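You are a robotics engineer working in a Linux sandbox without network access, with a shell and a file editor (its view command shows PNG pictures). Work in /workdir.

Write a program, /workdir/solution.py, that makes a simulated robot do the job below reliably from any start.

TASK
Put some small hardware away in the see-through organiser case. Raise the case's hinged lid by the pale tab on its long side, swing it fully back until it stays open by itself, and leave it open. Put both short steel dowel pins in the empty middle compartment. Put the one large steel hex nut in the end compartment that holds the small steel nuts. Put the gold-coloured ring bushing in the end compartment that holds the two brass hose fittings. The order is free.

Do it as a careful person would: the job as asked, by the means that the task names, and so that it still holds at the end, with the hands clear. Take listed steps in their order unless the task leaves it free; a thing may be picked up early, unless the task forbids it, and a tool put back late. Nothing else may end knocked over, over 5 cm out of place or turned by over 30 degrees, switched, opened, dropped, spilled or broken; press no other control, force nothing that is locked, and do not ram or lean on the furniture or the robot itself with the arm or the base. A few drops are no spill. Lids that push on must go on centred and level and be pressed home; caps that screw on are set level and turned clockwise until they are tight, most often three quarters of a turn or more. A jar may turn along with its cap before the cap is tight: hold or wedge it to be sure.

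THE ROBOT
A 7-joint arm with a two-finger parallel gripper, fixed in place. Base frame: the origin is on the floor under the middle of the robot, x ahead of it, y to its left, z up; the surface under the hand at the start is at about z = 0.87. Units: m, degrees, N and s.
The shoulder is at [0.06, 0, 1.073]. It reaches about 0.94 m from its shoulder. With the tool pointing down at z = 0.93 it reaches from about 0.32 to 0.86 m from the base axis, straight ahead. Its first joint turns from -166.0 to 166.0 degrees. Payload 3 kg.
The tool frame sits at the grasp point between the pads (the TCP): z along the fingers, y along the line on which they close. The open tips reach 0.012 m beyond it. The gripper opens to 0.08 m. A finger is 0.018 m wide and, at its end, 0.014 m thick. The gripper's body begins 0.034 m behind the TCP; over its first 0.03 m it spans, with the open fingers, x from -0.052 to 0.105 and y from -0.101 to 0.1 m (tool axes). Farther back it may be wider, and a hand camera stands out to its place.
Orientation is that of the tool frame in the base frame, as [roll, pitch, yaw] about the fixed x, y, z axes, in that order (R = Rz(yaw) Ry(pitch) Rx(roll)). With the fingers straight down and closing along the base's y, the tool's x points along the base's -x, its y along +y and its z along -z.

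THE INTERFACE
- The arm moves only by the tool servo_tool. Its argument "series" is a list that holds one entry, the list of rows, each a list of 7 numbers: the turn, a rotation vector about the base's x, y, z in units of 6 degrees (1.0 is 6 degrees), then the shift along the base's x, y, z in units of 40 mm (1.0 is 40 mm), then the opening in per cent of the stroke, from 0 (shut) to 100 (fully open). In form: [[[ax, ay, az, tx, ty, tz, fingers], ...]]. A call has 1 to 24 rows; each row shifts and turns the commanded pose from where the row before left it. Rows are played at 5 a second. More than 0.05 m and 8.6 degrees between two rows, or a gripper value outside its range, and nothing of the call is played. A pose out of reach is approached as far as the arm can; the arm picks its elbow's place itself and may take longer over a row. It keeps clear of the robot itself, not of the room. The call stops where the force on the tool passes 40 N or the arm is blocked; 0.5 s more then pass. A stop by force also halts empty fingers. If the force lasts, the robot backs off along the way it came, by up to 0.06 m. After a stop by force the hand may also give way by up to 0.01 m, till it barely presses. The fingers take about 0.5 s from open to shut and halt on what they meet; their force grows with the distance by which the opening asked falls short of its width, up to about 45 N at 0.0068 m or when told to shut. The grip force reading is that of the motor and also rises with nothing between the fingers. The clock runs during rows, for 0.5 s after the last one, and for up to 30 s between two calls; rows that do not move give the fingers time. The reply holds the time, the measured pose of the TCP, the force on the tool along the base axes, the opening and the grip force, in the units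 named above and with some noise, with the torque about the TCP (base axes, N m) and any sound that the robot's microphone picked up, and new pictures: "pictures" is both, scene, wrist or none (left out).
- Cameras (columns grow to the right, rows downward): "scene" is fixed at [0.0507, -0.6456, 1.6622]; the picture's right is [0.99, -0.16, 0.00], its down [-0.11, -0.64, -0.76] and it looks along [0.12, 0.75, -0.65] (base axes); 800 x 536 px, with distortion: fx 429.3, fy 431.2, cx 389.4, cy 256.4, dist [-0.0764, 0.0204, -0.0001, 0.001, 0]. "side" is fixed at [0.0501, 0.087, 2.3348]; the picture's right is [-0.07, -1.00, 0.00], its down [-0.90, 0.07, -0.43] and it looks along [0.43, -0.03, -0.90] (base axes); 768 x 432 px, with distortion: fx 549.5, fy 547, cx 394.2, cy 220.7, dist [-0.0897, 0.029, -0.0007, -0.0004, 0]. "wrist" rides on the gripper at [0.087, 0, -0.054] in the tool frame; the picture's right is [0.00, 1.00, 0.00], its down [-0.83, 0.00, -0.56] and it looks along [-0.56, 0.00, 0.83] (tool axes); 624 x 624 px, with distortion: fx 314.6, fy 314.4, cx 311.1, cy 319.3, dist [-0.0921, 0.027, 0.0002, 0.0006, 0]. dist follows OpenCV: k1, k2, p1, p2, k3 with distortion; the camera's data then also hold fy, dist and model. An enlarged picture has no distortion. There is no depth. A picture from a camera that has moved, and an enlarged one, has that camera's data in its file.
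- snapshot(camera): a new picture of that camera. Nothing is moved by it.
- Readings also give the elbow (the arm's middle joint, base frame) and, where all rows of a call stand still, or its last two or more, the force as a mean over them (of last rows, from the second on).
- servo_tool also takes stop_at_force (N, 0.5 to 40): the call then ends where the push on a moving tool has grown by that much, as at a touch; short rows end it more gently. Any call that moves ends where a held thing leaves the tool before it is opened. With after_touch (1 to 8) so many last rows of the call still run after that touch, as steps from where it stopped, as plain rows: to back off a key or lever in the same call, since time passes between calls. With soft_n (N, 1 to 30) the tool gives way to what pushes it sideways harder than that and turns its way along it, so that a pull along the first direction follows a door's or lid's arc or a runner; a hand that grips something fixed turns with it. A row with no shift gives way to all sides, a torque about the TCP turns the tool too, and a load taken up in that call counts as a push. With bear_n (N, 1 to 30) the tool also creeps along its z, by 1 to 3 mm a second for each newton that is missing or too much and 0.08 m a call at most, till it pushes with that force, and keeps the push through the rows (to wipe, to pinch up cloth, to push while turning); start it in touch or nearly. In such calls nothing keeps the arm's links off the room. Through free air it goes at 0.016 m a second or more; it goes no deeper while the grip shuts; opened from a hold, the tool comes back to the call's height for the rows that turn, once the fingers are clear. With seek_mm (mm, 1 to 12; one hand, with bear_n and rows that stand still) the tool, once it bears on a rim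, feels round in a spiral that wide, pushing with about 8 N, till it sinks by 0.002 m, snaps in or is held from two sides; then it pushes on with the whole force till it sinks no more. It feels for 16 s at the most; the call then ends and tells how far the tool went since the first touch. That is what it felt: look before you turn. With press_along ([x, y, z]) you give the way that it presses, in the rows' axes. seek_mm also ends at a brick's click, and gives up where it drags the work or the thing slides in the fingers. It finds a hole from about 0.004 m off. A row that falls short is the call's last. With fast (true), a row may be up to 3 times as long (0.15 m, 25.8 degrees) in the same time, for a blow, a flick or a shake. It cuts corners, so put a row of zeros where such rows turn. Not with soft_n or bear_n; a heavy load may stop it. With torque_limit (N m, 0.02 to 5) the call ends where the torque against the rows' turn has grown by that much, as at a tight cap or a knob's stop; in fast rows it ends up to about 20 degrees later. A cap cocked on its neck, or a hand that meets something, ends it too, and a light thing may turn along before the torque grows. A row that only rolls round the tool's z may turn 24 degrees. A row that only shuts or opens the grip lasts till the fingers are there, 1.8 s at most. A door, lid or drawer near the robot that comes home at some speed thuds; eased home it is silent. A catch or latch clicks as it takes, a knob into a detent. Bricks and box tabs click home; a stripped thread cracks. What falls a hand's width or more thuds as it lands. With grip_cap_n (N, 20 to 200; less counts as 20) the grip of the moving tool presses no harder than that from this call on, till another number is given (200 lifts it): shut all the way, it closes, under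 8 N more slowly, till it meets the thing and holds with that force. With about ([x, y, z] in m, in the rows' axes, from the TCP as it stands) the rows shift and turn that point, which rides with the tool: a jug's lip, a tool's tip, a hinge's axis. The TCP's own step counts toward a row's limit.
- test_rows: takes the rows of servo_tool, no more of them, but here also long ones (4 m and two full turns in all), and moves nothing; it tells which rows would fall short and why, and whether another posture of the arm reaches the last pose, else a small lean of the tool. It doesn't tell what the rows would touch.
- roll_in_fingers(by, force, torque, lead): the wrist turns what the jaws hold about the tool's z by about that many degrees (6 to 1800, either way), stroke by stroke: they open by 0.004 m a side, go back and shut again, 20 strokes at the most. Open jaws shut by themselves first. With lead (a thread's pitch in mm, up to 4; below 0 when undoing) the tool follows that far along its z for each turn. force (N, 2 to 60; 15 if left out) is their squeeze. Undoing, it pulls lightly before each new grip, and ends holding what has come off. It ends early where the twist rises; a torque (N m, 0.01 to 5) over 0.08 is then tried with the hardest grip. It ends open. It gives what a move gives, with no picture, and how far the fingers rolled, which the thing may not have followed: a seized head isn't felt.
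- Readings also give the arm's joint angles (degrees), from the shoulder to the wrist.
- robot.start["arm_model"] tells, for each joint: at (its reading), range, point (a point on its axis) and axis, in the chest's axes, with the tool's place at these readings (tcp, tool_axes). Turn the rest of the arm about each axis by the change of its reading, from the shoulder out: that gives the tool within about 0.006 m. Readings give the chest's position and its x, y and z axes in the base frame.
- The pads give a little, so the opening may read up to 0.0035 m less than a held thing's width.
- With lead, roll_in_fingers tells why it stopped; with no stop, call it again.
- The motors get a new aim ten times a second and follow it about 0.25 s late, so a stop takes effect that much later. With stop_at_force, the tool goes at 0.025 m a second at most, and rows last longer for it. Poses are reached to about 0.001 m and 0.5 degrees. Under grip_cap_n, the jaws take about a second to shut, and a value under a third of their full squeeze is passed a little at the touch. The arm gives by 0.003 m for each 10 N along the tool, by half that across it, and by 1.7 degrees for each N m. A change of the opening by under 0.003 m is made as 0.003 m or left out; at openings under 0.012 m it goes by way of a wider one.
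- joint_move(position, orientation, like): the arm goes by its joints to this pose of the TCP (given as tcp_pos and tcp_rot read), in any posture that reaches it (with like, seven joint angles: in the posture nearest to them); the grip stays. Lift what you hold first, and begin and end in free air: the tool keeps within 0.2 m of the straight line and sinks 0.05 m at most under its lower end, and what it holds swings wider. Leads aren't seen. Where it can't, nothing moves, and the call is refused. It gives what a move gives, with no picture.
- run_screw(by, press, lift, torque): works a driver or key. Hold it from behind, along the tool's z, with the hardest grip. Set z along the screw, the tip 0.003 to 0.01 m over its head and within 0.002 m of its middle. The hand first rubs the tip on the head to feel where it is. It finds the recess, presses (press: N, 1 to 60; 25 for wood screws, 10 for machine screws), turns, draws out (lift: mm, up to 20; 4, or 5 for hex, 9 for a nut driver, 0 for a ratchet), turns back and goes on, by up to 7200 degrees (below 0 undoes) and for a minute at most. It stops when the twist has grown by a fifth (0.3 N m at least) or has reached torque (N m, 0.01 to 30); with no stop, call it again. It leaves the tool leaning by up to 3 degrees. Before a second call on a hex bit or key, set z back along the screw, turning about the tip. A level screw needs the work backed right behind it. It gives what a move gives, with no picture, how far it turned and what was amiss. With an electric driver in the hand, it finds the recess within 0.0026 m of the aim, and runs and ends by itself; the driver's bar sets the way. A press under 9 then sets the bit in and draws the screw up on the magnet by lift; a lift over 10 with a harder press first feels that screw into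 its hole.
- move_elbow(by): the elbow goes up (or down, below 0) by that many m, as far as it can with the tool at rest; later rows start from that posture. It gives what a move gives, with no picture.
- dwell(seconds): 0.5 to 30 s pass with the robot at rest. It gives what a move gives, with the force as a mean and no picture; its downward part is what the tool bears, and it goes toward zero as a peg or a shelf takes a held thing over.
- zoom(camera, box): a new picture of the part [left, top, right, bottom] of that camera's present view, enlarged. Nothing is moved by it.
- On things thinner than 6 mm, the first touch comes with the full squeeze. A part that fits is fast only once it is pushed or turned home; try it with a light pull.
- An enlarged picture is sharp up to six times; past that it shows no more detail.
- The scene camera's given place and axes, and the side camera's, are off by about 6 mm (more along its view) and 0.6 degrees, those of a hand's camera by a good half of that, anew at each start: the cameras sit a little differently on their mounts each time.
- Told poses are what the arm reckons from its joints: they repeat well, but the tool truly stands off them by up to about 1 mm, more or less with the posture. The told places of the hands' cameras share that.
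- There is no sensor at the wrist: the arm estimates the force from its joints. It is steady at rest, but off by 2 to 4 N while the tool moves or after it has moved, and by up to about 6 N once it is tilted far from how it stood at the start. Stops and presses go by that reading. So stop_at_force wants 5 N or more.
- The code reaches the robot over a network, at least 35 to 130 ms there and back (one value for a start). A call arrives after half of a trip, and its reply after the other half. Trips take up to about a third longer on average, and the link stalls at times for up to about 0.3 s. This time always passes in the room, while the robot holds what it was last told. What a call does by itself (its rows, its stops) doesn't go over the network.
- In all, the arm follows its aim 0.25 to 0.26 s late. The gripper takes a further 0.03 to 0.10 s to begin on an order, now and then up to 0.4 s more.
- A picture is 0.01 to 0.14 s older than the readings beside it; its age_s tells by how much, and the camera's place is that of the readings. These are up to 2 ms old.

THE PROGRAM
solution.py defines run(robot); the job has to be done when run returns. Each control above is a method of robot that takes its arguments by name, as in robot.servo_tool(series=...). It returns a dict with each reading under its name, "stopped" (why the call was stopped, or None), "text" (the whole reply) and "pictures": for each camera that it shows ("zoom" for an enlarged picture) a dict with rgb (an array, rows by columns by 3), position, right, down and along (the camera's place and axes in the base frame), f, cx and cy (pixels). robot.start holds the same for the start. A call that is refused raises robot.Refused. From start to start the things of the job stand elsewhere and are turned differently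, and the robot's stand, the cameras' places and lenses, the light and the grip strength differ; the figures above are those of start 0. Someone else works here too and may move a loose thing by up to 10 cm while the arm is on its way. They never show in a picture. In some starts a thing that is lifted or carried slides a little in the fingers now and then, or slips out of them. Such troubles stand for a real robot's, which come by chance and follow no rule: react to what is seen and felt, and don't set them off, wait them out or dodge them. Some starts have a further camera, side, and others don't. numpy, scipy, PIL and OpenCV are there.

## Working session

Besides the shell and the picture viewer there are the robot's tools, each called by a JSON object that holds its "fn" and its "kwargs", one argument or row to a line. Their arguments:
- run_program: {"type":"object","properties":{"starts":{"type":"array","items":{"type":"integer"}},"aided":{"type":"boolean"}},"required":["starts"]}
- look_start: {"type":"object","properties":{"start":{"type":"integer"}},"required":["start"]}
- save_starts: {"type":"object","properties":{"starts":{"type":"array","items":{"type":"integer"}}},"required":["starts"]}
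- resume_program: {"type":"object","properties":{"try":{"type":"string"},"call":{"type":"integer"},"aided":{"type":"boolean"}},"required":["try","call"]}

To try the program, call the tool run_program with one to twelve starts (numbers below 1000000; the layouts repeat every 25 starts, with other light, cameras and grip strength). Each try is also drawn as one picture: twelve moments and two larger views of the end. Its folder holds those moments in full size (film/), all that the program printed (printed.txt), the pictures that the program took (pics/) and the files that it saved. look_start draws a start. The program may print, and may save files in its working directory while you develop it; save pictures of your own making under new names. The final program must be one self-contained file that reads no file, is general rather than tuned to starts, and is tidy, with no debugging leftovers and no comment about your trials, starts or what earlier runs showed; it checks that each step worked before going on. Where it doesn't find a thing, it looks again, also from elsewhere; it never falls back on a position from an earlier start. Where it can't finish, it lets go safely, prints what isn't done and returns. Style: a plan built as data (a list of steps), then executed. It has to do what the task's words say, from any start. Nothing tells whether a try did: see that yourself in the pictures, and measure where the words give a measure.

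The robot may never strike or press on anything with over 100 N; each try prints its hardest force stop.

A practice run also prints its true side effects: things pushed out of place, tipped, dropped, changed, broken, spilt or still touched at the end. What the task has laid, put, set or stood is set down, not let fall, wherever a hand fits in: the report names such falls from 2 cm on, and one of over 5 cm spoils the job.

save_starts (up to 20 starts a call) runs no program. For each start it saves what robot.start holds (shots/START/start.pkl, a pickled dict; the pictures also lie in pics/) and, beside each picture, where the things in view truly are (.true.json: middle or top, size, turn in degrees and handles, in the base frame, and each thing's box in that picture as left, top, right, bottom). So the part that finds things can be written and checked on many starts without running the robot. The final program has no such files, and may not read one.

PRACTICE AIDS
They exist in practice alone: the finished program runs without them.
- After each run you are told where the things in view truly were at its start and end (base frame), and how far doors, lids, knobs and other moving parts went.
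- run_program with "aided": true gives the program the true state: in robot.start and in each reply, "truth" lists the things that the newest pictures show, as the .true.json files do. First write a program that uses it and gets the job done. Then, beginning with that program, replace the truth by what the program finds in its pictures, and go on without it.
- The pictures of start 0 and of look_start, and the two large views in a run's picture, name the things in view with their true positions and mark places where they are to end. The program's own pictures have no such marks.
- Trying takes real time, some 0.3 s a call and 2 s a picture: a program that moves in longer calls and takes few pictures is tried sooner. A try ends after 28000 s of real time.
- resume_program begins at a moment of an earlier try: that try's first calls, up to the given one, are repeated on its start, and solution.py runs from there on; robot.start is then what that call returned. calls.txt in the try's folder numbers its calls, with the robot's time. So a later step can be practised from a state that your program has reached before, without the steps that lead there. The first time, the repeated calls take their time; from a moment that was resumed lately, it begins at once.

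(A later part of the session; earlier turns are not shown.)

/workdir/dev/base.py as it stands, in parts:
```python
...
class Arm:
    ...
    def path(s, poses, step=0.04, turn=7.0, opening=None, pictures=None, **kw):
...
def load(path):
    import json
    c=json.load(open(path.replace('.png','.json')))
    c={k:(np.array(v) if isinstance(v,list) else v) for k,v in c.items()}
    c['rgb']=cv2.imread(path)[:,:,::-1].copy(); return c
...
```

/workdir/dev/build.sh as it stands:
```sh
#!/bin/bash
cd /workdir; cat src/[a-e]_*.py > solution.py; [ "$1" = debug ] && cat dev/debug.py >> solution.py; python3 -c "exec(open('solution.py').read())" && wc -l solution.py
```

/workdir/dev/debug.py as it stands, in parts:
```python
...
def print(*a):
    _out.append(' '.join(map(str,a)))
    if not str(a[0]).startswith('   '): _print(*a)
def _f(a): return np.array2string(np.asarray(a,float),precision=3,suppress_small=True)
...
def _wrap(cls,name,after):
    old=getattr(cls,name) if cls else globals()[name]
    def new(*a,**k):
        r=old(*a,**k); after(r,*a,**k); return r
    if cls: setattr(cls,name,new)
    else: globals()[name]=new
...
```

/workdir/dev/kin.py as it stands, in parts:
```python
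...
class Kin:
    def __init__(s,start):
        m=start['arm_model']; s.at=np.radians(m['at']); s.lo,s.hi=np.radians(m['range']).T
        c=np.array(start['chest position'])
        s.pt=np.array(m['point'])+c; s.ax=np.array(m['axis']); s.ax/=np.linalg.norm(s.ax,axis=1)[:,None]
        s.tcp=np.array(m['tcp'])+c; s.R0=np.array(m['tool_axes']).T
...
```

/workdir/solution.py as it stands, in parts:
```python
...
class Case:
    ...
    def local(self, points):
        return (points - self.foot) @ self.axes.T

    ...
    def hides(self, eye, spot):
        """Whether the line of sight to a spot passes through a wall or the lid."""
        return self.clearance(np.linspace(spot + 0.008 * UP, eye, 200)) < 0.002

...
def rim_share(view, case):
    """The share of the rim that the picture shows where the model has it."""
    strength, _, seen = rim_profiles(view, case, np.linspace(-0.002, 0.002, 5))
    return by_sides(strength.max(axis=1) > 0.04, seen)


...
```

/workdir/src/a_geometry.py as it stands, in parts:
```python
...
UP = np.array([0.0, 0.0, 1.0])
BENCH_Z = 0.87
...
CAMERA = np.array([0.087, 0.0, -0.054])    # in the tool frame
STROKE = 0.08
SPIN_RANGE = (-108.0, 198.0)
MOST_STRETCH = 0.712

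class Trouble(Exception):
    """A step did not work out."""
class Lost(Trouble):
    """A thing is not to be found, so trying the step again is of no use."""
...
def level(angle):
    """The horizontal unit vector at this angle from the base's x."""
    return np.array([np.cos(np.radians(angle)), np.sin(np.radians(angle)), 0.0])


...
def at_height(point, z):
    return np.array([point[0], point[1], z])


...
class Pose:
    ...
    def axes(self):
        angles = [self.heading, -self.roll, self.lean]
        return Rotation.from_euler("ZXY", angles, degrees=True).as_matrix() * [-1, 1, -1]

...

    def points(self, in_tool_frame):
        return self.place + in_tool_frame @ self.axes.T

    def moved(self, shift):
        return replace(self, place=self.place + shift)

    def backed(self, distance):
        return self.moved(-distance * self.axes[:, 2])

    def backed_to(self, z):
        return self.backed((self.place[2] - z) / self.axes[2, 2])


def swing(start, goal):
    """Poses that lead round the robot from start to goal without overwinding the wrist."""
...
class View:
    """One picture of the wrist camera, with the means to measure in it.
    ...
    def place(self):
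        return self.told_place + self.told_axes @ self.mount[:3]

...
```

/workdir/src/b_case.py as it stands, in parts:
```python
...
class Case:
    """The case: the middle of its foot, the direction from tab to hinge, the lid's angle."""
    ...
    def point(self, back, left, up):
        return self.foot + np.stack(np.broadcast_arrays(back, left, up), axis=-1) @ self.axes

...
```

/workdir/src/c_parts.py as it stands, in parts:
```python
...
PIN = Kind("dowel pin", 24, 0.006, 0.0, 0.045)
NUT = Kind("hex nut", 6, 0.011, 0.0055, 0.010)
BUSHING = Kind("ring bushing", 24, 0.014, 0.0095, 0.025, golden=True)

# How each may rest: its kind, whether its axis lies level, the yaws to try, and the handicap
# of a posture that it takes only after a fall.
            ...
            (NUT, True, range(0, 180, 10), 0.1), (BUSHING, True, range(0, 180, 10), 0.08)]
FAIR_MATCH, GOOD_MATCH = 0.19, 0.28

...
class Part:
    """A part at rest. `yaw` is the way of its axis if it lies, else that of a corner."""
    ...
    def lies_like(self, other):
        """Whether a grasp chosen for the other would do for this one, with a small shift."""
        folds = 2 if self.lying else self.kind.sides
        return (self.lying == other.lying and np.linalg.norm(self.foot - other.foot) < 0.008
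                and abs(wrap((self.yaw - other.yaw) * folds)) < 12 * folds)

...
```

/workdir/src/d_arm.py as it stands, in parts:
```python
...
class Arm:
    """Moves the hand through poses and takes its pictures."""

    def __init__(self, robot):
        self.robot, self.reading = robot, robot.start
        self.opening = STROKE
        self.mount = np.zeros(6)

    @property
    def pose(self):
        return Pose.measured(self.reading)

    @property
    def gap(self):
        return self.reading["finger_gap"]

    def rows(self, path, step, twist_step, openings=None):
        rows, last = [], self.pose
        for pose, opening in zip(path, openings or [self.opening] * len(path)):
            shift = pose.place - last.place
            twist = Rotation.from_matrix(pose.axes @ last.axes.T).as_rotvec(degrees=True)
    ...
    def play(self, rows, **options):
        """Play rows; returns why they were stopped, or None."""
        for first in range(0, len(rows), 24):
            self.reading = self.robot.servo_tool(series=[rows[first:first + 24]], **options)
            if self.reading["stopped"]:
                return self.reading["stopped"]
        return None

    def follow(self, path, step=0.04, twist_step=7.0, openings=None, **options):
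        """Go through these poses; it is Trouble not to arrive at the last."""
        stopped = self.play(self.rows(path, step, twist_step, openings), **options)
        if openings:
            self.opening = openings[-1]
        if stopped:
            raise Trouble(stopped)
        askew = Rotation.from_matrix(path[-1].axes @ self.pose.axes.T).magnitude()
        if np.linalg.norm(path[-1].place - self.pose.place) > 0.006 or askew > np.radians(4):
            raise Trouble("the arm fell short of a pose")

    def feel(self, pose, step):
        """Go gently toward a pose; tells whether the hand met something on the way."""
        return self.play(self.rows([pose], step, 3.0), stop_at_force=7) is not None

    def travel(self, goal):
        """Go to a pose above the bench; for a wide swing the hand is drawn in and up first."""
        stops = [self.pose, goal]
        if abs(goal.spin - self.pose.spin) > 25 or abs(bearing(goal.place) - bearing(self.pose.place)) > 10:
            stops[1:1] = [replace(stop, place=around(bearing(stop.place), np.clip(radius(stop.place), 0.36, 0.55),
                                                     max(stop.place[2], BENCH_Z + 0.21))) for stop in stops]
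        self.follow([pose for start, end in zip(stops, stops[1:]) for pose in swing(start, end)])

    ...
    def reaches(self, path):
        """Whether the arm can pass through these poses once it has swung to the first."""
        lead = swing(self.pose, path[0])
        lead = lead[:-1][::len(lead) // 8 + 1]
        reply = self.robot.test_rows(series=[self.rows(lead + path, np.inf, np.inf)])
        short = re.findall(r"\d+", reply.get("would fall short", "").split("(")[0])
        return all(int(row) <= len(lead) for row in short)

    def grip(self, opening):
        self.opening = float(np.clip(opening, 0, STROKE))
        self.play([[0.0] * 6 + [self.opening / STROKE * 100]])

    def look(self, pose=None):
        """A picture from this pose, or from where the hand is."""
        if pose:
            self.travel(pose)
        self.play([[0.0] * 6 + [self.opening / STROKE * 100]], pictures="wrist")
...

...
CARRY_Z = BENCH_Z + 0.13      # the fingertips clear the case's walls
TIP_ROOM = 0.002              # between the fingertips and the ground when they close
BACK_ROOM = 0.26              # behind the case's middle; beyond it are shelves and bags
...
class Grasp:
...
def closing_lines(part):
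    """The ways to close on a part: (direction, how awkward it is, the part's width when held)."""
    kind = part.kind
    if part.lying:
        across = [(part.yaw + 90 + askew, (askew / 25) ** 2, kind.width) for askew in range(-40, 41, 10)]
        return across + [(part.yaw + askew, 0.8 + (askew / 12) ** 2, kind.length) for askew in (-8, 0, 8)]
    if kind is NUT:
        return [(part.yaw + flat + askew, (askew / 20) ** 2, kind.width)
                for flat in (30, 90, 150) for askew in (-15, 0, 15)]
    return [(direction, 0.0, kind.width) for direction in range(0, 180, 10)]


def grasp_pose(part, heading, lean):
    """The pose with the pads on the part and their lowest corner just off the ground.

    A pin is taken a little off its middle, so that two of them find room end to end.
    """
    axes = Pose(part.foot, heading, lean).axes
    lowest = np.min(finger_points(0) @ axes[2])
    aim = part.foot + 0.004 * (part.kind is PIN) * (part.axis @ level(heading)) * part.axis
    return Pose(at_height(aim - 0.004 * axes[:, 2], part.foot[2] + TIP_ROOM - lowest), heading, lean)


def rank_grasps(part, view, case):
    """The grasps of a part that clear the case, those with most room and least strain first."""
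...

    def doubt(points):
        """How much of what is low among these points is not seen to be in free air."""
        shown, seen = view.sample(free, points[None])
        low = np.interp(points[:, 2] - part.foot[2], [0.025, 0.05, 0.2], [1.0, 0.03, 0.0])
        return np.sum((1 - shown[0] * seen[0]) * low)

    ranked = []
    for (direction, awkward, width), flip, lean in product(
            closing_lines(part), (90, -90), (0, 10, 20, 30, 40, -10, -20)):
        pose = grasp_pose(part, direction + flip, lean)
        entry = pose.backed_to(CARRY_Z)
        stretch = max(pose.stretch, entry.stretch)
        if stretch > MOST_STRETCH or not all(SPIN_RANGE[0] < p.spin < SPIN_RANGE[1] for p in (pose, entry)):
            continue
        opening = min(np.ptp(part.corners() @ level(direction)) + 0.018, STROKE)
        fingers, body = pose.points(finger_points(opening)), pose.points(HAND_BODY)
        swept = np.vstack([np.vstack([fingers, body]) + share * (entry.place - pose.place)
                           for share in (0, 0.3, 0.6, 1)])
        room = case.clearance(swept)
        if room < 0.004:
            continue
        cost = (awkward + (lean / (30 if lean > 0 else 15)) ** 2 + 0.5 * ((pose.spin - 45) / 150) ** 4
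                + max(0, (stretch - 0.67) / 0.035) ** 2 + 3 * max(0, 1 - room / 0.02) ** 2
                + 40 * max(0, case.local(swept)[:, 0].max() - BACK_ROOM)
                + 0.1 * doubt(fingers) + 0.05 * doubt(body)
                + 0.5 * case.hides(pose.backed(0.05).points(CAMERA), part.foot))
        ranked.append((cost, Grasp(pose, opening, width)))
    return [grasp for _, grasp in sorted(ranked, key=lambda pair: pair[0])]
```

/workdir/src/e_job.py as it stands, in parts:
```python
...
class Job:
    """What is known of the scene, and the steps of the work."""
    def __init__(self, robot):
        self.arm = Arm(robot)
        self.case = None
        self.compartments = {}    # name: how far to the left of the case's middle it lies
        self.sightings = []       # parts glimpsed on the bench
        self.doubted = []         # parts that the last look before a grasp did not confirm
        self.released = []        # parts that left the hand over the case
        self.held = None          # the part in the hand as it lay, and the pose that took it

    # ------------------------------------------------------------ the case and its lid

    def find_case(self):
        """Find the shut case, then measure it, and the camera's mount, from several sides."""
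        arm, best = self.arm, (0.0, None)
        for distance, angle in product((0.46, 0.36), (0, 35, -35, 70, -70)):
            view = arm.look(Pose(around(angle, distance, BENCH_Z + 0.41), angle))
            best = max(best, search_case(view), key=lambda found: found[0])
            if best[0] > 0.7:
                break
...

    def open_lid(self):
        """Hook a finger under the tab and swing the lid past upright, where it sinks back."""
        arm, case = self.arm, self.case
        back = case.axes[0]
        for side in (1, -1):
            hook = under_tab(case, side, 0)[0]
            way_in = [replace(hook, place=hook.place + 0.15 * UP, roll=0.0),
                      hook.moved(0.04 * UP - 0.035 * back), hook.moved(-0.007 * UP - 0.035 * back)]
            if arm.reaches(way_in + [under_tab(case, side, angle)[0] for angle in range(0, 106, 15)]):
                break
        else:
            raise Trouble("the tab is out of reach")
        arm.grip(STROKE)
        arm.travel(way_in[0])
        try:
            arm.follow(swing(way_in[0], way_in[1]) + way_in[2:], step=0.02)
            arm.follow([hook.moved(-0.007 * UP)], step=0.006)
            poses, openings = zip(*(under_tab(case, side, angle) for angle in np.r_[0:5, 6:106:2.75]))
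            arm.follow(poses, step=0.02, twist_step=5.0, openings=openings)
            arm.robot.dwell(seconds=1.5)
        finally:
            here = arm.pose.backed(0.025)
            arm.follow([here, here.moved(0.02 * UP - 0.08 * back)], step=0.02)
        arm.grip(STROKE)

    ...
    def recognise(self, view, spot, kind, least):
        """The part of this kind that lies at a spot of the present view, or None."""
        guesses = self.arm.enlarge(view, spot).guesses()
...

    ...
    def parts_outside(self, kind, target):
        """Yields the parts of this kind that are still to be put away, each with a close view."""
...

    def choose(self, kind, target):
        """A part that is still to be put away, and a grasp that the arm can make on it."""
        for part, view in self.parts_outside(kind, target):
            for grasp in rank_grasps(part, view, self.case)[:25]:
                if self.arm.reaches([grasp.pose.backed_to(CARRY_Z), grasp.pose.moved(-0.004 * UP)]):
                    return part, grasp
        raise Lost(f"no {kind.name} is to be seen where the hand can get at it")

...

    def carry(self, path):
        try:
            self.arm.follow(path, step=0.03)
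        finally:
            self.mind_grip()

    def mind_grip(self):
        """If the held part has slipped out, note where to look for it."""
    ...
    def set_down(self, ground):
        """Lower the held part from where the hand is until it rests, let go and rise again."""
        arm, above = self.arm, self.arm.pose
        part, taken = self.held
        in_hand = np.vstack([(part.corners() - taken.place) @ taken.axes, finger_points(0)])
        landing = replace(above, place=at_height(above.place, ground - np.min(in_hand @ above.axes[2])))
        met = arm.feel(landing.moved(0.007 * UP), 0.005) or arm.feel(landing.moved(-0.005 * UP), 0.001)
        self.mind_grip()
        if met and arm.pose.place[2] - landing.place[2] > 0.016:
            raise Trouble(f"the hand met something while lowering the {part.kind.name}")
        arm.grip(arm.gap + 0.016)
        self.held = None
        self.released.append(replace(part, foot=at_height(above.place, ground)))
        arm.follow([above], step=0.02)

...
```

```bash
cd /workdir; python3 - <<'EOF'
p='src/a_geometry.py'; s=open(p).read()
s=s.replace("MOST_STRETCH = 0.712","STRETCH_RANGE = (0.215, 0.712)")
s=s.replace('''    def moved(self, shift):''','''    def angle_to(self, other):
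        return np.degrees(Rotation.from_matrix(other.axes @ self.axes.T).magnitude())

    def moved(self, shift):''')
open(p,'w').write(s)

p='src/c_parts.py'; s=open(p).read()
a=s.index('# How each may rest'); b=s.index('FAIR_MATCH, GOOD')
s=s[:a]+'''# How each may rest: its kind, whether its axis lies level, the yaws to try, and a handicap
# for the shapes that other things are easily taken for.
POSTURES = [(PIN, True, range(0, 180, 5), 0.0),
            (NUT, False, range(0, 60, 10), 0.03), (NUT, True, range(0, 180, 10), 0.12),
            (BUSHING, False, [0], 0.12), (BUSHING, True, range(0, 180, 10), 0.12)]
'''+s[b:]
open(p,'w').write(s)

p='src/d_arm.py'; s=open(p).read()
s=s.replace('''        askew = Rotation.from_matrix(path[-1].axes @ self.pose.axes.T).magnitude()
        if np.linalg.norm(path[-1].place - self.pose.place) > 0.006 or askew > np.radians(4):
''','''        if np.linalg.norm(path[-1].place - self.pose.place) > 0.006 or self.pose.angle_to(path[-1]) > 4:
''')
s=s.replace('''    def feel(self, pose, step):
        """Go gently toward a pose; tells whether the hand met something on the way."""
        return self.play(self.rows([pose], step, 3.0), stop_at_force=7) is not None
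''','''    def ease_down(self, pose):
        """Go gently to a pose, the last of the way slowly; tells whether the hand met something."""
        return any(self.play(self.rows([stop], step, 3.0), stop_at_force=7)
                   for stop, step in ((pose.moved(0.012 * UP), 0.005), (pose, 0.0015)))
''')
s=s.replace("TIP_ROOM = 0.002              #","TIP_ROOM = 0.0027             #")
s=s.replace('''        stretch = max(pose.stretch, entry.stretch)
        if stretch > MOST_STRETCH or not all(SPIN_RANGE[0] < p.spin < SPIN_RANGE[1] for p in (pose, entry)):
            continue
''','''        if not (pose.is_workable and entry.is_workable):
            continue
''')
s=s.replace('''        cost = (awkward + (lean / (30 if lean > 0 else 15)) ** 2 + 0.5 * ((pose.spin - 45) / 150) ** 4
                + max(0, (stretch - 0.67) / 0.035) ** 2 + 3 * max(0, 1 - room / 0.02) ** 2
''','''        strain = max(0, (max(pose.stretch, entry.stretch) - 0.67) / 0.035, (0.26 - pose.stretch) / 0.04)
        cost = (awkward + (lean / (30 if lean > 0 else 15)) ** 2 + 0.5 * ((pose.spin - 45) / 150) ** 4
                + strain ** 2 + 3 * max(0, 1 - room / 0.02) ** 2
''')
open(p,'w').write(s)
p='src/a_geometry.py'; s=open(p).read()
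s=s.replace('''    def points(self, in_tool_frame):''','''    @property
    def is_workable(self):
        return SPIN_RANGE[0] < self.spin < SPIN_RANGE[1] and STRETCH_RANGE[0] < self.stretch < STRETCH_RANGE[1]

    def points(self, in_tool_frame):''')
open(p,'w').write(s)

p='src/e_job.py'; s=open(p).read()
s=s.replace('''        self.doubted = []         # parts that the last look before a grasp did not confirm
''','''        self.doubted = []         # places where a last look missed the thing it expected
        self.tried = []           # poses of the grasps tried so far
''')
s=s.replace('''    # ------------------------------------------------------------ the case and its lid
''','''    def doubt(self, name, place):
        """Stop when a last look misses a thing, unless a fresh search has shown it still there."""
        if all(np.linalg.norm(place - other) > 0.005 for other in self.doubted):
            self.doubted.append(place)
            raise Trouble(f"the {name} is no longer where it was")

    # ------------------------------------------------------------ the case and its lid
''')
s=s.replace('''    def open_lid(self):''','''    def confirm_case(self):
        if rim_share(self.arm.look(), self.case) < 0.8:
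            self.doubt("case", self.case.foot)

    def open_lid(self):''')
s=s.replace('''        arm.travel(way_in[0])
        try:
            arm.follow(swing(way_in[0], way_in[1]) + way_in[2:], step=0.02)
            arm.follow([hook''','''        arm.travel(way_in[0])
        self.confirm_case()
        try:
            arm.follow(swing(way_in[0], way_in[1]) + way_in[2:], step=0.02, stop_at_force=15)
            self.confirm_case()
            arm.follow([hook''')
a=s.index('    def choose('); b=s.index('    def carry(')
s=s[:a]+'''    def was_tried(self, grasp):
        return any(np.linalg.norm(grasp.pose.place - pose.place) < 0.015 and grasp.pose.angle_to(pose) < 25
                   for pose in self.tried)

    def choose(self, kind, target):
        """A part that is still to be put away, and a grasp that the arm can make on it."""
        for part, view in self.parts_outside(kind, target):
            for grasp in sorted(rank_grasps(part, view, self.case)[:40], key=self.was_tried):
                if self.arm.reaches([grasp.pose.backed_to(CARRY_Z), grasp.pose]):
                    return part, grasp
        raise Lost(f"no {kind.name} is to be seen where the hand can get at it")

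    def confirm_part(self, part):
        """The part as it lies now, seen from just over it unless the case is in the way."""
        view = self.arm.look()
        if not self.case.hides(view.place, part.foot):
            now = self.recognise(view, part.foot, part.kind, FAIR_MATCH)
            if now and now.lies_like(part):
                return now
            self.doubt(part.kind.name, part.foot)
        return part

    def pick(self, part, grasp):
        """Take a part and lift it."""
        arm, sighting = self.arm, replace(part, match=1.0)
        self.sightings.append(sighting)
        self.tried.append(grasp.pose)
        arm.opening = grasp.opening
        arm.travel(grasp.pose.backed_to(CARRY_Z))
        arm.follow([grasp.pose.backed(0.05)], step=0.01, stop_at_force=10)
        now = self.confirm_part(part)
        pose = grasp.pose.moved(now.foot - part.foot)
        arm.follow([pose.backed(0.04)])
        if arm.ease_down(pose) and arm.pose.place[2] > pose.place[2] + 0.002:
            raise Trouble(f"the hand met something over the {part.kind.name}")
        arm.grip(0)
        if abs(arm.gap - grasp.width) > 0.004:
            arm.grip(grasp.opening)
            raise Trouble(f"the fingers did not close squarely on the {part.kind.name}")
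        self.sightings.remove(sighting)
        self.held = now, arm.pose
        self.carry([arm.pose.moved(0.01 * UP), arm.pose.backed_to(CARRY_Z)])

'''+s[b:]
s=s.replace('''        """Lower the held part from where the hand is until it rests, let go and rise again."""''','''        """Lower the held part from where the hand is to the ground, let go and rise again."""''')
s=s.replace('''        met = arm.feel(landing.moved(0.007 * UP), 0.005) or arm.feel(landing.moved(-0.005 * UP), 0.001)
        self.mind_grip()
        if met and arm.pose.place[2] - landing.place[2] > 0.016:
            raise Trouble(f"the hand met something while lowering the {part.kind.name}")
''','''        arm.ease_down(landing.moved(0.0015 * UP))
        self.mind_grip()
        if arm.pose.place[2] - landing.place[2] > 0.016:
            raise Trouble(f"the hand did not get down with the {part.kind.name}")
''')
open(p,'w').write(s)

p='dev/debug.py'; s=open(p).read()
import re
s=re.sub(r"_wrap\(Arm,'feel'.*\n","_wrap(Arm,'ease_down',lambda r,a,p:print('   ease',r,'err',_f((a.pose.place-p.place)*1000),'F',a.reading['force'],'t',a.reading['clock']))\n_wrap(Job,'confirm_case',lambda r,j:print('   tab share %.2f'%rim_share(View(j.arm.reading['pictures']['wrist'],j.arm.mount,j.arm.gap),j.case)))\n",s)
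open(p,'w').write(s)
EOF
cat > dev/faults.py <<'EOF'


# ---- development only: staged drops (kind, phase, share of the path, lean before letting go, height)
_carry=Job.carry
def _fcarry(self,path):
    phase='lift' if self.arm.pose.place[2]<BENCH_Z+0.05 else 'bring'
    for f in FAULTS:
        if self.held and f[0] is self.held[0].kind and f[1]==phase:
            FAULTS.remove(f); rows=self.arm.rows(path,0.03,7.0)
            self.arm.play(rows[:max(1,int(len(rows)*f[2]))])
            if len(f)>3:
                p=self.arm.pose; q=replace(p,lean=p.lean+f[3]); self.arm.play(self.arm.rows(swing(p,q)+[replace(q,place=at_height(q.place,BENCH_Z+f[4]))],0.03,7.0))
            print('STAGED DROP',f[0].name,f[1:],_f(self.arm.pose.place),_f(self.case.local(self.arm.pose.place)))
            self.arm.grip(self.arm.gap+0.01)
            if len(f)>3: self.arm.play(self.arm.rows([q,p],0.03,7.0))
            self.arm.grip(0)
            self.mind_grip()
    return _carry(self,path)
Job.carry=_fcarry
EOF
dev/build.sh debug; cat dev/faults.py >> solution.py; echo "FAULTS=[(BUSHING,'lift',1.0,55,0.045),(NUT,'lift',1.0,60,0.04),(PIN,'bring',0.75),(PIN,'bring',0.85),(NUT,'bring',0.8)]" >> solution.py
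```

```text
1279 solution.py
```

{"fn": "run_program", "kwargs": {
  "starts": [110,108,103],
  "aided": true
}}

```text
start 110: the program ran to its end; ended at 524 s after 297 calls; force stops 0; side effects: none; picture: runs/018_start110/film.png
truly, at the start (base frame, m): fitting organiser box lid middle [0.598, -0.11, 0.967], turned to -0.0 degrees (shut 0.0, open 150.0); dowel pin middle [0.525, 0.211, 0.876], turned -95.0 degrees; fitting organiser box middle compartment top [0.6, -0.11, 0.873], turned -90.0 degrees; dowel pin middle [0.563, 0.514, 0.876], turned -169.0 degrees; hex nut middle [0.552, 0.313, 0.875], turned 177.0 degrees; bronze bushing middle [0.62, 0.352, 0.882], turned 128.0 degrees; fitting organiser box right compartment top [0.6, -0.227, 0.873], turned -90.0 degrees
truly, at the end (base frame, m): fitting organiser box lid middle [0.81, -0.11, 1.038], turned to 142.8 degrees (shut 0.0, open 150.0); dowel pin middle [0.518, -0.143, 0.879], turned -92.0 degrees; fitting organiser box middle compartment top [0.601, -0.11, 0.873], turned -90.0 degrees; dowel pin middle [0.601, -0.125, 0.879], turned 180.0 degrees; hex nut middle [0.601, -0.015, 0.878], turned -166.0 degrees; fitting organiser box left compartment top [0.601, 0.007, 0.873], turned -90.0 degrees; bronze bushing middle [0.601, -0.248, 0.887], turned 90.0 degrees; fitting organiser box right compartment top [0.601, -0.226, 0.873], turned -90.0 degrees; fitting organiser box middle [0.601, -0.11, 0.917], turned -90.0 degrees; hose fitting middle [0.507, -0.191, 0.891], turned -84.0 degrees; hose fitting middle [0.507, -0.225, 0.891], turned -89.0 degrees; hex nut middle [0.506, -0.008, 0.876], turned -93.0 degrees; hex nut middle [0.505, 0.02, 0.876], turned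 -86.0 degrees; hex nut middle [0.506, 0.049, 0.876], turned -83.0 degrees; steel parallel middle [0.922, 0.052, 1.268], turned -89.0 degrees; quick-change holder middle [0.93, -0.28, 1.293], turned -91.0 degrees
truly, parts that move: fitting organiser box lid turns from 0 (shut) to 150 (open) degrees: -0 at the start, -0 to 143 on the way, 142.8 at the end; red tool cabinet top drawer slides from 0 (shut) to 344 (open) mm: 0 at the start, 0 to 0 on the way, 0 at the end
STAGED DROP ring bushing ('lift', 1.0, 55, 0.045) [0.62  0.352 0.915] [0.02  0.462 0.044]
put the bushing with the hose fittings: the ring bushing slipped out of the fingers
STAGED DROP hex nut ('lift', 1.0, 60, 0.04) [0.553 0.314 0.91 ] [-0.047  0.424  0.04 ]
put the large nut with the small nuts: the hex nut slipped out of the fingers
STAGED DROP hex nut ('bring', 0.8) [0.435 0.028 1.   ] [-0.165  0.138  0.129]
put the large nut with the small nuts: the hex nut slipped out of the fingers
STAGED DROP dowel pin ('bring', 0.75) [ 0.435 -0.089  1.   ] [-0.165  0.021  0.129]
put a pin in the middle compartment: the dowel pin slipped out of the fingers
STAGED DROP dowel pin ('bring', 0.85) [ 0.519 -0.131  1.   ] [-0.082 -0.021  0.13 ]
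put a pin in the middle compartment: the dowel pin slipped out of the fingers
All is put away.

start 108: the program ran to its end; ended at 571 s after 311 calls; force stops 0; side effects: none; picture: runs/018_start108/film.png
truly, at the start (base frame, m): fitting organiser box lid middle [0.168, -0.536, 0.967], turned to -0.0 degrees (shut 0.0, open 150.0); dowel pin middle [0.536, -0.105, 0.876], turned 17.0 degrees; fitting organiser box middle compartment top [0.17, -0.537, 0.873], turned -135.0 degrees; dowel pin middle [0.8, -0.112, 0.876], turned -22.0 degrees; hex nut middle [0.562, -0.029, 0.875], turned -75.0 degrees; fitting organiser box left compartment top [0.252, -0.455, 0.873], turned -135.0 degrees; bronze bushing middle [0.52, -0.218, 0.882], turned 36.0 degrees; fitting organiser box right compartment top [0.087, -0.62, 0.873], turned -135.0 degrees
truly, at the end (base frame, m): fitting organiser box lid middle [0.318, -0.685, 1.038], turned to 142.9 degrees (shut 0.0, open 150.0); dowel pin middle [0.093, -0.498, 0.879], turned -44.0 degrees; fitting organiser box middle compartment top [0.17, -0.538, 0.873], turned -135.0 degrees; dowel pin middle [0.19, -0.519, 0.879], turned -135.0 degrees; hex nut middle [0.236, -0.47, 0.878], turned 44.0 degrees; fitting organiser box left compartment top [0.252, -0.455, 0.873], turned -135.0 degrees; bronze bushing middle [0.097, -0.597, 0.887], turned -45.0 degrees; fitting organiser box right compartment top [0.088, -0.62, 0.873], turned -135.0 degrees; fitting organiser box middle [0.17, -0.538, 0.917], turned -135.0 degrees; hose fitting middle [0.046, -0.529, 0.891], turned -128.0 degrees; hose fitting middle [0.022, -0.553, 0.891], turned -134.0 degrees; hex nut middle [0.175, -0.399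, 0.876], turned -138.0 degrees; hex nut middle [0.193, -0.378, 0.876], turned -130.0 degrees; hex nut middle [0.214, -0.358, 0.876], turned -127.0 degrees; steel parallel middle [0.512, -0.65, 1.268], turned -134.0 degrees; quick-change holder middle [0.283, -0.891, 1.293], turned -136.0 degrees
truly, parts that move: fitting organiser box lid turns from 0 (shut) to 150 (open) degrees: -0 at the start, -0 to 143 on the way, 142.9 at the end
STAGED DROP ring bushing ('lift', 1.0, 55, 0.045) [ 0.518 -0.219  0.915] [0.022 0.473 0.045]
put the bushing with the hose fittings: the ring bushing slipped out of the fingers
STAGED DROP hex nut ('lift', 1.0, 60, 0.04) [ 0.561 -0.03   0.91 ] [-0.081  0.637  0.039]
put the large nut with the small nuts: the hex nut slipped out of the fingers
STAGED DROP hex nut ('bring', 0.8) [ 0.158 -0.318  1.   ] [-0.164  0.148  0.13 ]
put the large nut with the small nuts: the hex nut slipped out of the fingers
STAGED DROP dowel pin ('bring', 0.75) [ 0.11  -0.38   0.999] [-0.153  0.071  0.129]
put a pin in the middle compartment: the dowel pin slipped out of the fingers
STAGED DROP dowel pin ('bring', 0.85) [ 0.096 -0.495  1.   ] [-0.082 -0.021  0.13 ]
put a pin in the middle compartment: the dowel pin slipped out of the fingers
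All is put away.

start 103: the program ran to its end; ended at 872 s after 506 calls; force stops 0; side effects: none; picture: runs/018_start103/film.png
truly, at the start (base frame, m): fitting organiser box lid middle [0.239, -0.465, 0.967], turned to -0.0 degrees (shut 0.0, open 150.0); dowel pin middle [0.422, -0.039, 0.876], turned 61.0 degrees; fitting organiser box middle compartment top [0.24, -0.467, 0.873], turned -135.0 degrees; dowel pin middle [0.897, -0.074, 0.876], turned 178.0 degrees; hex nut middle [0.488, -0.148, 0.875], turned -117.0 degrees; fitting organiser box left compartment top [0.323, -0.384, 0.873], turned -135.0 degrees; bronze bushing middle [0.494, 0.003, 0.882], turned 40.0 degrees; steel parallel middle [0.583, -0.58, 1.268], turned -134.0 degrees
truly, at the end (base frame, m): fitting organiser box lid middle [0.389, -0.615, 1.038], turned to 142.8 degrees (shut 0.0, open 150.0); dowel pin middle [0.191, -0.302, 0.876], turned 57.0 degrees; fitting organiser box middle compartment top [0.241, -0.467, 0.873], turned -135.0 degrees; dowel pin middle [0.223, -0.485, 0.879], turned 135.0 degrees; hex nut middle [0.311, -0.399, 0.878], turned 106.0 degrees; fitting organiser box left compartment top [0.324, -0.385, 0.873], turned -135.0 degrees; bronze bushing middle [0.178, -0.536, 0.887], turned -46.0 degrees; fitting organiser box right compartment top [0.159, -0.55, 0.873], turned -135.0 degrees; fitting organiser box middle [0.241, -0.467, 0.917], turned -135.0 degrees; hose fitting middle [0.117, -0.459, 0.891], turned -128.0 degrees; hose fitting middle [0.093, -0.483, 0.891], turned -134.0 degrees; hex nut middle [0.246, -0.328, 0.876], turned -138.0 degrees; hex nut middle [0.264, -0.308, 0.876], turned -130.0 degrees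; hex nut middle [0.285, -0.288, 0.876], turned -127.0 degrees; steel parallel middle [0.583, -0.58, 1.268], turned -134.0 degrees; quick-change holder middle [0.353, -0.82, 1.293], turned -136.0 degrees
truly, parts that move: fitting organiser box lid turns from 0 (shut) to 150 (open) degrees: -0 at the start, -0 to 142.9 on the way, 142.8 at the end; red tool cabinet top drawer slides from 0 (shut) to 344 (open) mm: 0 at the start, 0 to 0 on the way, 0 at the end
STAGED DROP ring bushing ('lift', 1.0, 55, 0.045) [0.493 0.002 0.915] [-0.157  0.509  0.045]
put the bushing with the hose fittings: the ring bushing slipped out of the fingers
STAGED DROP hex nut ('lift', 1.0, 60, 0.04) [ 0.488 -0.15   0.91 ] [-0.052  0.399  0.041]
put the large nut with the small nuts: the hex nut slipped out of the fingers
STAGED DROP hex nut ('bring', 0.8) [ 0.222 -0.254  1.001] [-0.164  0.137  0.131]
put the large nut with the small nuts: the hex nut slipped out of the fingers
STAGED DROP dowel pin ('bring', 0.75) [ 0.138 -0.334  1.   ] [-0.166  0.021  0.131]
put a pin in the middle compartment: the dowel pin slipped out of the fingers
STAGED DROP dowel pin ('bring', 0.85) [ 0.123 -0.357  1.   ] [-0.16  -0.006  0.131]
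put a pin in the middle compartment: the dowel pin slipped out of the fingers
put the other pin in the middle compartment: no dowel pin is to be seen where the hand can get at it
Not done: put the other pin in the middle compartment
```

```bash
cd /workdir; grep -n "tab share\|ease\|PLAY\|UNTW" runs/018_start110/debug.txt | cut -c1-120 | head -12; echo; grep -v "^   grip\|^   follow" runs/018_start103/debug.txt | awk '/STAGED DROP dowel pin \(.bring., 0.85/{f=1} f' | grep -v "d0.[4-9]" | cut -c1-200 | head -40; echo; grep -h -A4 "STAGED DROP ring\|STAGED DROP hex nut ('lift" runs/018_start1{10,08,03}/debug.txt | grep -v "grip\|follow" | cut -c1-160;  grep -h "'rin', 1, 0.[0-9]*), " runs/018*/debug.txt | grep "\[('rin', 1" | cut -c1-150
```

```text
5:   tab share 1.00
6:   tab share 0.99
15:   ease False err [-0.196  0.238  0.1  ] F [0.1, 0.8, 0.9] t 98.3
25:   ease False err [-0.058 -0.355 -0.6  ] F [0.8, 0.9, 1.5] t 137.3
29:   ease False err [-0.1   -0.3    0.551] F [0.1, 0.5, 1.3] t 156.2
39:   ease False err [0.58  0.013 1.2  ] F [0.4, 1.6, 1.5] t 200.3
49:   ease False err [-0.114 -0.421  0.6  ] F [0.2, 0.6, 1.6] t 236.4
72:   ease False err [ 0.612 -0.365 -0.2  ] F [0.3, 1.1, 4.9] t 298.4
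76:   ease False err [ 0.9  -0.4   0.03] F [0.2, 0.4, 1.2] t 312.5
78:   UNTWIST [41.4, -28.7, -30.9, 110.1, -14.5, 94.8, 13.9]
85:   ease False err [-0.665  0.894  0.   ] F [0.2, 0.4, 1.7] t 353.3
107:   ease False err [0.121 0.079 0.146] F [-0.4, 0.1, 0.7] t 408.4

STAGED DROP dowel pin ('bring', 0.85) [ 0.123 -0.357  1.   ] [-0.16  -0.006  0.131]
put a pin in the middle compartment: the dowel pin slipped out of the fingers
   guess [ 0.144 -0.411] d0.25 [('hex', 1, 0.28), ('dow', 1, -0.04), ('hex', 0, -0.05)] ('[ 0.157 -0.401]', 140)
   guess [ 0.234 -0.502] d0.28 [('hex', 1, 0.21), ('dow', 1, 0.06), ('hex', 0, 0.0)] ('[ 0.24  -0.511]', 58)
   guess [ 0.19  -0.358] d0.25 [('hex', 1, 0.0), ('hex', 0, -0.06), ('dow', 1, -0.12)] ('[ 0.198 -0.36 ]', 134)
   guess [ 0.182 -0.482] d0.32 [('dow', 1, 0.13), ('hex', 1, 0.07), ('hex', 0, -0.0)] ('[ 0.191 -0.502]', 144)
   guess [ 0.233 -0.399] d0.32 [('dow', 1, 0.19), ('hex', 1, 0.13), ('hex', 0, 0.07)] ('[ 0.218 -0.389]', 141)
   guess [ 0.203 -0.508] d0.33 [('dow', 1, 0.14), ('hex', 1, 0.0), ('hex', 0, -0.03)] ('[ 0.191 -0.502]', 143)
   guess [ 0.259 -0.558] d0.34 [('hex', 1, 0.14), ('dow', 1, 0.13), ('hex', 0, -0.03)] ('[ 0.271 -0.552]', 130)
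   guess [ 0.207 -0.435] d0.32 [('hex', 1, 0.12), ('hex', 0, 0.02), ('dow', 1, 0.01)] ('[ 0.198 -0.446]', 142)
   guess [ 0.193 -0.462] d0.29 [('hex', 1, 0.16), ('dow', 1, 0.15), ('hex', 0, -0.02)] ('[ 0.187 -0.45 ]', 52)
   guess [ 0.22  -0.493] d0.31 [('hex', 1, 0.08), ('dow', 1, 0.07), ('hex', 0, -0.02)] ('[ 0.218 -0.476]', 54)
   guess [ 0.147 -0.437] d0.28 [('dow', 1, 0.09), ('hex', 1, -0.01), ('hex', 0, -0.04)] ('[ 0.129 -0.422]', 41)
   guess [ 0.13  -0.419] d0.27 [('dow', 1, 0.06), ('hex', 1, 0.05), ('hex', 0, -0.03)] ('[ 0.149 -0.431]', 139)
   guess [ 0.123 -0.356] d0.27 [('dow', 1, 0.49), ('hex', 1, 0.07), ('hex', 0, -0.07)] ('[ 0.101 -0.369]', 42)
   grasps 5 at [-0.166 -0.03 ] r 0.37 ['spin 36 lean -10 open 0.063 w 0.045 str 0.255']
   guess [ 0.101 -0.369] d0.14 [('dow', 1, 0.49), ('hex', 0, -0.09), ('hex', 1, -0.2)] ('[ 0.101 -0.37 ]', 43)
   ease False err [-0.133 -0.097  0.519] F [3.3, -0.9, 1.0] t 530.5
   ease False err [-0.3   -0.6    0.307] F [3.3, -0.4, 0.0] t 546.3
   guess [ 0.224 -0.482] d0.27 [('dow', 1, 0.55), ('hex', 1, 0.16), ('hex', 0, -0.06)] ('[ 0.222 -0.485]', 135)
   guess [ 0.224 -0.482] d0.27 [('dow', 1, 0.55), ('hex', 1, 0.14), ('hex', 0, -0.06)] ('[ 0.222 -0.485]', 135)
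   guess [ 0.229 -0.499] d0.28 [('dow', 1, 0.55), ('hex', 1, 0.15), ('hex', 0, -0.05)] ('[ 0.222 -0.485]', 135)
   guess [ 0.152 -0.4  ] d0.25 [('hex', 1, 0.22), ('hex', 0, -0.04), ('dow', 1, -0.07)] ('[ 0.157 -0.402]', 142)
   guess [ 0.189 -0.358] d0.25 [('hex', 1, -0.02), ('hex', 0, -0.07), ('dow', 1, -0.16)] ('[ 0.198 -0.36 ]', 133)
   guess [ 0.266 -0.553] d0.34 [('hex', 1, 0.2), ('dow', 1, 0.15), ('hex', 0, -0.01)] ('[ 0.282 -0.555]', 49)
   guess [ 0.233 -0.4  ] d0.32 [('dow', 1, 0.18), ('hex', 1, 0.11), ('hex', 0, 0.06)] ('[ 0.217 -0.39 ]', 141)
   guess [ 0.207 -0.435] d0.32 [('hex', 1, 0.12), ('dow', 1, 0.02), ('hex', 0, -0.0)] ('[ 0.198 -0.446]', 141)
   guess [ 0.131 -0.417] d0.27 [('hex', 1, 0.07), ('dow', 1, 0.07), ('hex', 0, -0.04)] ('[ 0.14  -0.416]', 132)
   guess [ 0.146 -0.437] d0.28 [('dow', 1, 0.08), ('hex', 0, -0.02), ('hex', 1, -0.03)] ('[ 0.129 -0.422]', 42)
   guess [ 0.192 -0.3  ] d0.27 [('dow', 1, 0.56), ('hex', 1, 0.09), ('hex', 0, -0.07)] ('[ 0.192 -0.302]', 57)
   grasps 0 at [-0.151  0.082] r 0.33 []
   guess [ 0.194 -0.302] d0.27 [('dow', 1, 0.58), ('hex', 1, 0.09), ('hex', 0, -0.07)] ('[ 0.192 -0.301]', 57)
   grasps 0 at [-0.151  0.082] r 0.33 []
   guess [ 0.535 -0.219] d0.34 [('dow', 1, 0.09), ('hex', 0, 0.08), ('hex', 1, 0.01)] ('[ 0.525 -0.232]', 44)
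   guess [ 0.423 -0.338] d0.38 [('dow', 1, 0.12), ('hex', 1, 0.1), ('hex', 0, 0.1)] ('[ 0.429 -0.354]', 133)
   guess [ 0.61  -0.298] d0.38 [('hex', 0, 0.07), ('dow', 1, 0.06), ('hex', 1, 0.02)] ('[ 0.612 -0.297]', 50)
   guess [0.475 0.245] d0.33 [('dow', 1, 0.19), ('hex', 1, 0.05), ('hex', 0, -0.03)] ('[0.467 0.258]', 137)
   guess [0.429 0.289] d0.34 [('hex', 1, 0.09), ('dow', 1, 0.08), ('hex', 0, -0.01)] ('[0.431 0.289]', 55)
   guess [0.467 0.258] d0.27 [('dow', 1, 0.05), ('hex', 1, 0.0), ('hex', 0, -0.07)] ('[0.482 0.247]', 36)
   guess [0.267 0.275] d0.29 [('hex', 1, 0.11), ('hex', 0, 0.01), ('dow', 1, -0.02)] ('[0.266 0.274]', 13)

STAGED DROP ring bushing ('lift', 1.0, 55, 0.045) [0.62  0.352 0.915] [0.02  0.462 0.044]
put the bushing with the hose fittings: the ring bushing slipped out of the fingers
--
STAGED DROP hex nut ('lift', 1.0, 60, 0.04) [0.553 0.314 0.91 ] [-0.047  0.424  0.04 ]
put the large nut with the small nuts: the hex nut slipped out of the fingers
--
STAGED DROP ring bushing ('lift', 1.0, 55, 0.045) [ 0.518 -0.219  0.915] [0.022 0.473 0.045]
put the bushing with the hose fittings: the ring bushing slipped out of the fingers
--
STAGED DROP hex nut ('lift', 1.0, 60, 0.04) [ 0.561 -0.03   0.91 ] [-0.081  0.637  0.039]
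put the large nut with the small nuts: the hex nut slipped out of the fingers
--
STAGED DROP ring bushing ('lift', 1.0, 55, 0.045) [0.493 0.002 0.915] [-0.157  0.509  0.045]
put the bushing with the hose fittings: the ring bushing slipped out of the fingers
--
STAGED DROP hex nut ('lift', 1.0, 60, 0.04) [ 0.488 -0.15   0.91 ] [-0.052  0.399  0.041]
put the large nut with the small nuts: the hex nut slipped out of the fingers
   guess [0.493 0.002] d0.27 [('rin', 1, 0.44), ('rin', 0, 0.12)] ('[0.509 0.004]', 11)
   guess [0.509 0.004] d0.14 [('rin', 1, 0.43), ('rin', 0, -0.05)] ('[0.509 0.004]', 10)
   guess [ 0.172 -0.533] d0.27 [('rin', 1, 0.58), ('rin', 0, 0.01)] ('[ 0.177 -0.536]', 43)
   guess [0.234 0.278] d0.51 [('rin', 1, 0.07), ('rin', 0, -0.1)] ('[0.217 0.278]', 11)
   guess [0.786 0.099] d0.60 [('rin', 1, 0.08), ('hex', 0, -0.03), ('rin', 0, -0.12)] ('[0.798 0.101]', 61)
   guess [0.792 0.095] d0.52 [('rin', 1, 0.01), ('hex', 0, -0.06), ('rin', 0, -0.12)] ('[0.806 0.096]', 149)
   guess [0.789 0.097] d0.44 [('rin', 1, 0.0), ('hex', 0, -0.04), ('rin', 0, -0.12)] ('[0.804 0.097]', 157)
   guess [ 0.779 -0.187] d0.48 [('rin', 1, 0.03), ('rin', 0, -0.12)] ('[ 0.791 -0.207]', 19)
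   guess [0.785 0.102] d0.46 [('rin', 1, 0.12), ('rin', 0, -0.12)] ('[0.797 0.102]', 59)
   guess [0.901 0.046] d0.56 [('rin', 1, 0.1), ('rin', 0, -0.14)] ('[0.881 0.063]', 51)
   guess [ 0.105 -0.948] d0.63 [('rin', 1, 0.02), ('rin', 0, -0.11)] ('[ 0.112 -0.953]', 101)
   guess [-0.212 -0.848] d0.36 [('rin', 1, 0.22), ('rin', 0, 0.13), ('hex', 1, -0.0)] ('[-0.216 -0.856]', 140)
   guess [ 0.183 -0.534] d0.28 [('rin', 1, 0.58), ('rin', 0, 0.0)] ('[ 0.178 -0.536]', 43)
   guess [ 0.178 -0.535] d0.32 [('rin', 1, 0.58), ('rin', 0, -0.03)] ('[ 0.177 -0.536]', 42)
   guess [ 0.122 -0.451] d0.33 [('rin', 1, 0.09), ('rin', 0, 0.08), ('dow', 1, 0.07)] ('[ 0.119 -0.453]', 50)
   guess [ 0.187 -0.539] d0.32 [('rin', 1, 0.58), ('rin', 0, 0.05)] ('[ 0.178 -0.536]', 43)
   guess [ 0.518 -0.219] d0.28 [('rin', 1, 0.41), ('rin', 0, -0.07)] ('[ 0.516 -0.206]', 100)
   guess [ 0.516 -0.206] d0.15 [('rin', 1, 0.35), ('rin', 0, 0.07)] ('[ 0.516 -0.207]', 100)
   guess [ 0.102 -0.606] d0.28 [('rin', 1, 0.57), ('rin', 0, -0.01)] ('[ 0.097 -0.597]', 44)
   guess [0.619 0.351] d0.26 [('rin', 1, 0.48), ('dow', 1, 0.04), ('rin', 0, -0.02)] ('[0.609 0.36 ]', 149)
   guess [0.609 0.36 ] d0.14 [('rin', 1, 0.55), ('rin', 0, 0.08), ('hex', 1, -0.12)] ('[0.609 0.36 ]', 150)
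   guess [ 0.601 -0.247] d0.26 [('rin', 1, 0.43), ('rin', 0, 0.1)] ('[ 0.602 -0.247]', 1)
```

```bash
cd /workdir; python3 - <<'EOF'
p='src/c_parts.py'; s=open(p).read()
s=s.replace("(NUT, True, range(0, 180, 10), 0.12)","(NUT, True, range(0, 180, 10), 0.18)")
open(p,'w').write(s)
p='src/d_arm.py'; s=open(p).read()
s=s.replace('''        across = [(part.yaw + 90 + askew, (askew / 25) ** 2, kind.width) for askew in range(-40, 41, 10)]
        return across + [(part.yaw + askew, 0.8 + (askew / 12) ** 2, kind.length) for askew in (-8, 0, 8)]
''','''        across = [(part.yaw + 90 + askew, (askew / 25) ** 2, kind.width) for askew in range(-50, 51, 10)]
        endwise = [(part.yaw + askew, 0.8 + (askew / 10) ** 2, kind.length) for askew in range(-15, 16, 5)]
        return across + endwise
''')
s=s.replace("for flat in (30, 90, 150) for askew in (-15, 0, 15)]","for flat in (30, 90, 150) for askew in range(-20, 21, 10)]")
s=s.replace('''def grasp_pose(part, heading, lean):
    """The pose with the pads on the part and their lowest corner just off the ground.
''','''def grasp_pose(part, heading, lean, ahead):
    """The pose with the pads `ahead` of the part's middle and their lowest corner just off the ground.
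''')
s=s.replace('''    aim = part.foot + 0.004 * (part.kind is PIN) * (part.axis @ level(heading)) * part.axis
''','''    aim = part.foot + ahead * level(heading)
    if part.kind is PIN:
        aim += 0.004 * (part.axis @ level(heading)) * part.axis
''')
s=s.replace('''    for (direction, awkward, width), flip, lean in product(
            closing_lines(part), (90, -90), (0, 10, 20, 30, 40, -10, -20)):
        pose = grasp_pose(part, direction + flip, lean)
''','''    for (direction, awkward, width), flip, lean, ahead in product(
            closing_lines(part), (90, -90), (0, 5, 10, 20, 30, 40, -10, -20), (0, 0.005, -0.005)):
        pose = grasp_pose(part, direction + flip, lean, ahead)
''')
s=s.replace("+ strain ** 2 + 3 *","+ (ahead / 0.004) ** 2 + strain ** 2 + 3 *")
open(p,'w').write(s)
EOF
cat > /tmp/t15.py <<'EOF'
import glob,time,pickle
for f in sorted(glob.glob('/workdir/src/[a-e]_*.py')): exec(open(f).read())
st=pickle.load(open('shots/3/start.pkl','rb')); v=View(st['pictures']['wrist'],np.zeros(6),0.08)
case=Case(np.array([0.241,-0.467,0.87]),-45,143)
t=time.time(); G=rank_grasps(Part(PIN,np.array([0.192,-0.302,0.87]),57,True),v,case); print(len(G),time.time()-t,[(round(g.pose.spin),g.pose.lean,g.width) for g in G[:4]])
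for d in (0.02,0.03,0.04,0.05,0.06):
    print(d,[len(rank_grasps(Part(PIN,case.point(-0.115-d,0.08,0),45+y,True),v,case)) for y in (0,15,30,45,60,90)],len(rank_grasps(Part(NUT,case.point(-0.115-d,0.08,0),10,False),v,case)))
t=time.time(); G=rank_grasps(Part(BUSHING,np.array([0.494,0.003,0.87]),0,False),v,case); print(len(G),time.time()-t)
EOF
python3 /tmp/t15.py
```

```text
0 1.241004467010498 []
0.02 [0, 0, 0, 0, 0, 0] 0
0.03 [0, 0, 0, 0, 0, 0] 0
0.04 [0, 0, 0, 0, 0, 0] 0
0.05 [0, 0, 0, 0, 0, 0] 0
0.06 [11, 7, 2, 2, 4, 1] 6
694 1.9544916152954102
```

```bash
cd /workdir; python3 - <<'EOF'
import pickle
print(pickle.load(open('shots/3/start.pkl','rb'))['arm_model']['range'])
p='src/a_geometry.py'; s=open(p).read()
s=s.replace("SPIN_RANGE = (-108.0, 198.0)","SPIN_RANGE = (-128.0, 218.0)")
open(p,'w').write(s)
p='src/d_arm.py'; s=open(p).read()
a=s.index("        strain = max(0,"); b=s.index("        ranked.append")
s=s[:a]+'''        winding = abs(pose.spin - np.mean(SPIN_RANGE))
        strain = max(0, (max(pose.stretch, entry.stretch) - 0.67) / 0.035, (0.26 - pose.stretch) / 0.04,
                     (winding - 145) / 8)
        cost = (awkward + (lean / (30 if lean > 0 else 15)) ** 2 + (ahead / 0.004) ** 2
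                + 0.5 * (winding / 150) ** 4 + strain ** 2
                + 3 * max(0, 1 - room / 0.02) ** 2 + 40 * max(0, case.local(swept)[:, 0].max() - BACK_ROOM)
                + 0.1 * doubt(fingers) + 0.05 * doubt(body)
                + 0.5 * case.hides(pose.backed(0.05).points(CAMERA), part.foot))
'''+s[b:]
open(p,'w').write(s)
EOF
python3 /tmp/t15.py
cat >> dev/faults.py <<'EOF'


# ---- development only: shifted beliefs, as if things had been moved
_choose=Job.choose; _open=Job.open_lid; _berth=Job.berth
def _fchoose(self,kind,target):
    part,grasp=_choose(self,kind,target)
    for f in SHIFTS:
        if f[0] is kind:
            SHIFTS.remove(f); d=np.r_[f[1],0]; print('STAGED SHIFT',kind.name,f[1])
            return replace(part,foot=part.foot+d),replace(grasp,pose=grasp.pose.moved(d))
    return part,grasp
def _shift_case(self,tag):
    for f in SHIFTS:
        if f[0]==tag:
            SHIFTS.remove(f); print('STAGED SHIFT case',f); self.case=replace(self.case,foot=self.case.point(*f[1],0),yaw=self.case.yaw+f[2]); return
def _fopen(self): _shift_case(self,'open'); return _open(self)
def _fberth(self,left): _shift_case(self,'berth '+self.held[0].kind.name); return _berth(self,left)
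Job.choose=_fchoose; Job.berth=_fberth
PLAN=[replace(s,act=_fopen) if s.act is _open else s for s in PLAN]
EOF
dev/build.sh debug; cat dev/faults.py >> solution.py; cat >> solution.py <<'EOF'
FAULTS=[(PIN,'bring',0.75),(PIN,'bring',0.85)]
SHIFTS=[('open',(0.05,0.06),10),(BUSHING,(0.06,0.07)),(NUT,(0.01,0.012)),(PIN,(0.0,0.04)),('berth ring bushing',(0.0,0.098),0),('berth hex nut',(0.04,-0.03),8)]
EOF
```

```text
[[-164.0, 164.0], [-99.0, 99.0], [-164.0, 164.0], [6.0, 174.0], [-164.0, 164.0], [-33.0, 179.0], [-209.0, 119.0]]
0 1.2257816791534424 []
0.02 [0, 0, 0, 0, 0, 0] 0
0.03 [0, 0, 0, 0, 0, 0] 0
0.04 [0, 0, 0, 0, 0, 0] 0
0.05 [0, 0, 0, 0, 3, 0] 0
0.06 [11, 8, 2, 2, 5, 2] 6
782 2.4232919216156006
1284 solution.py
```

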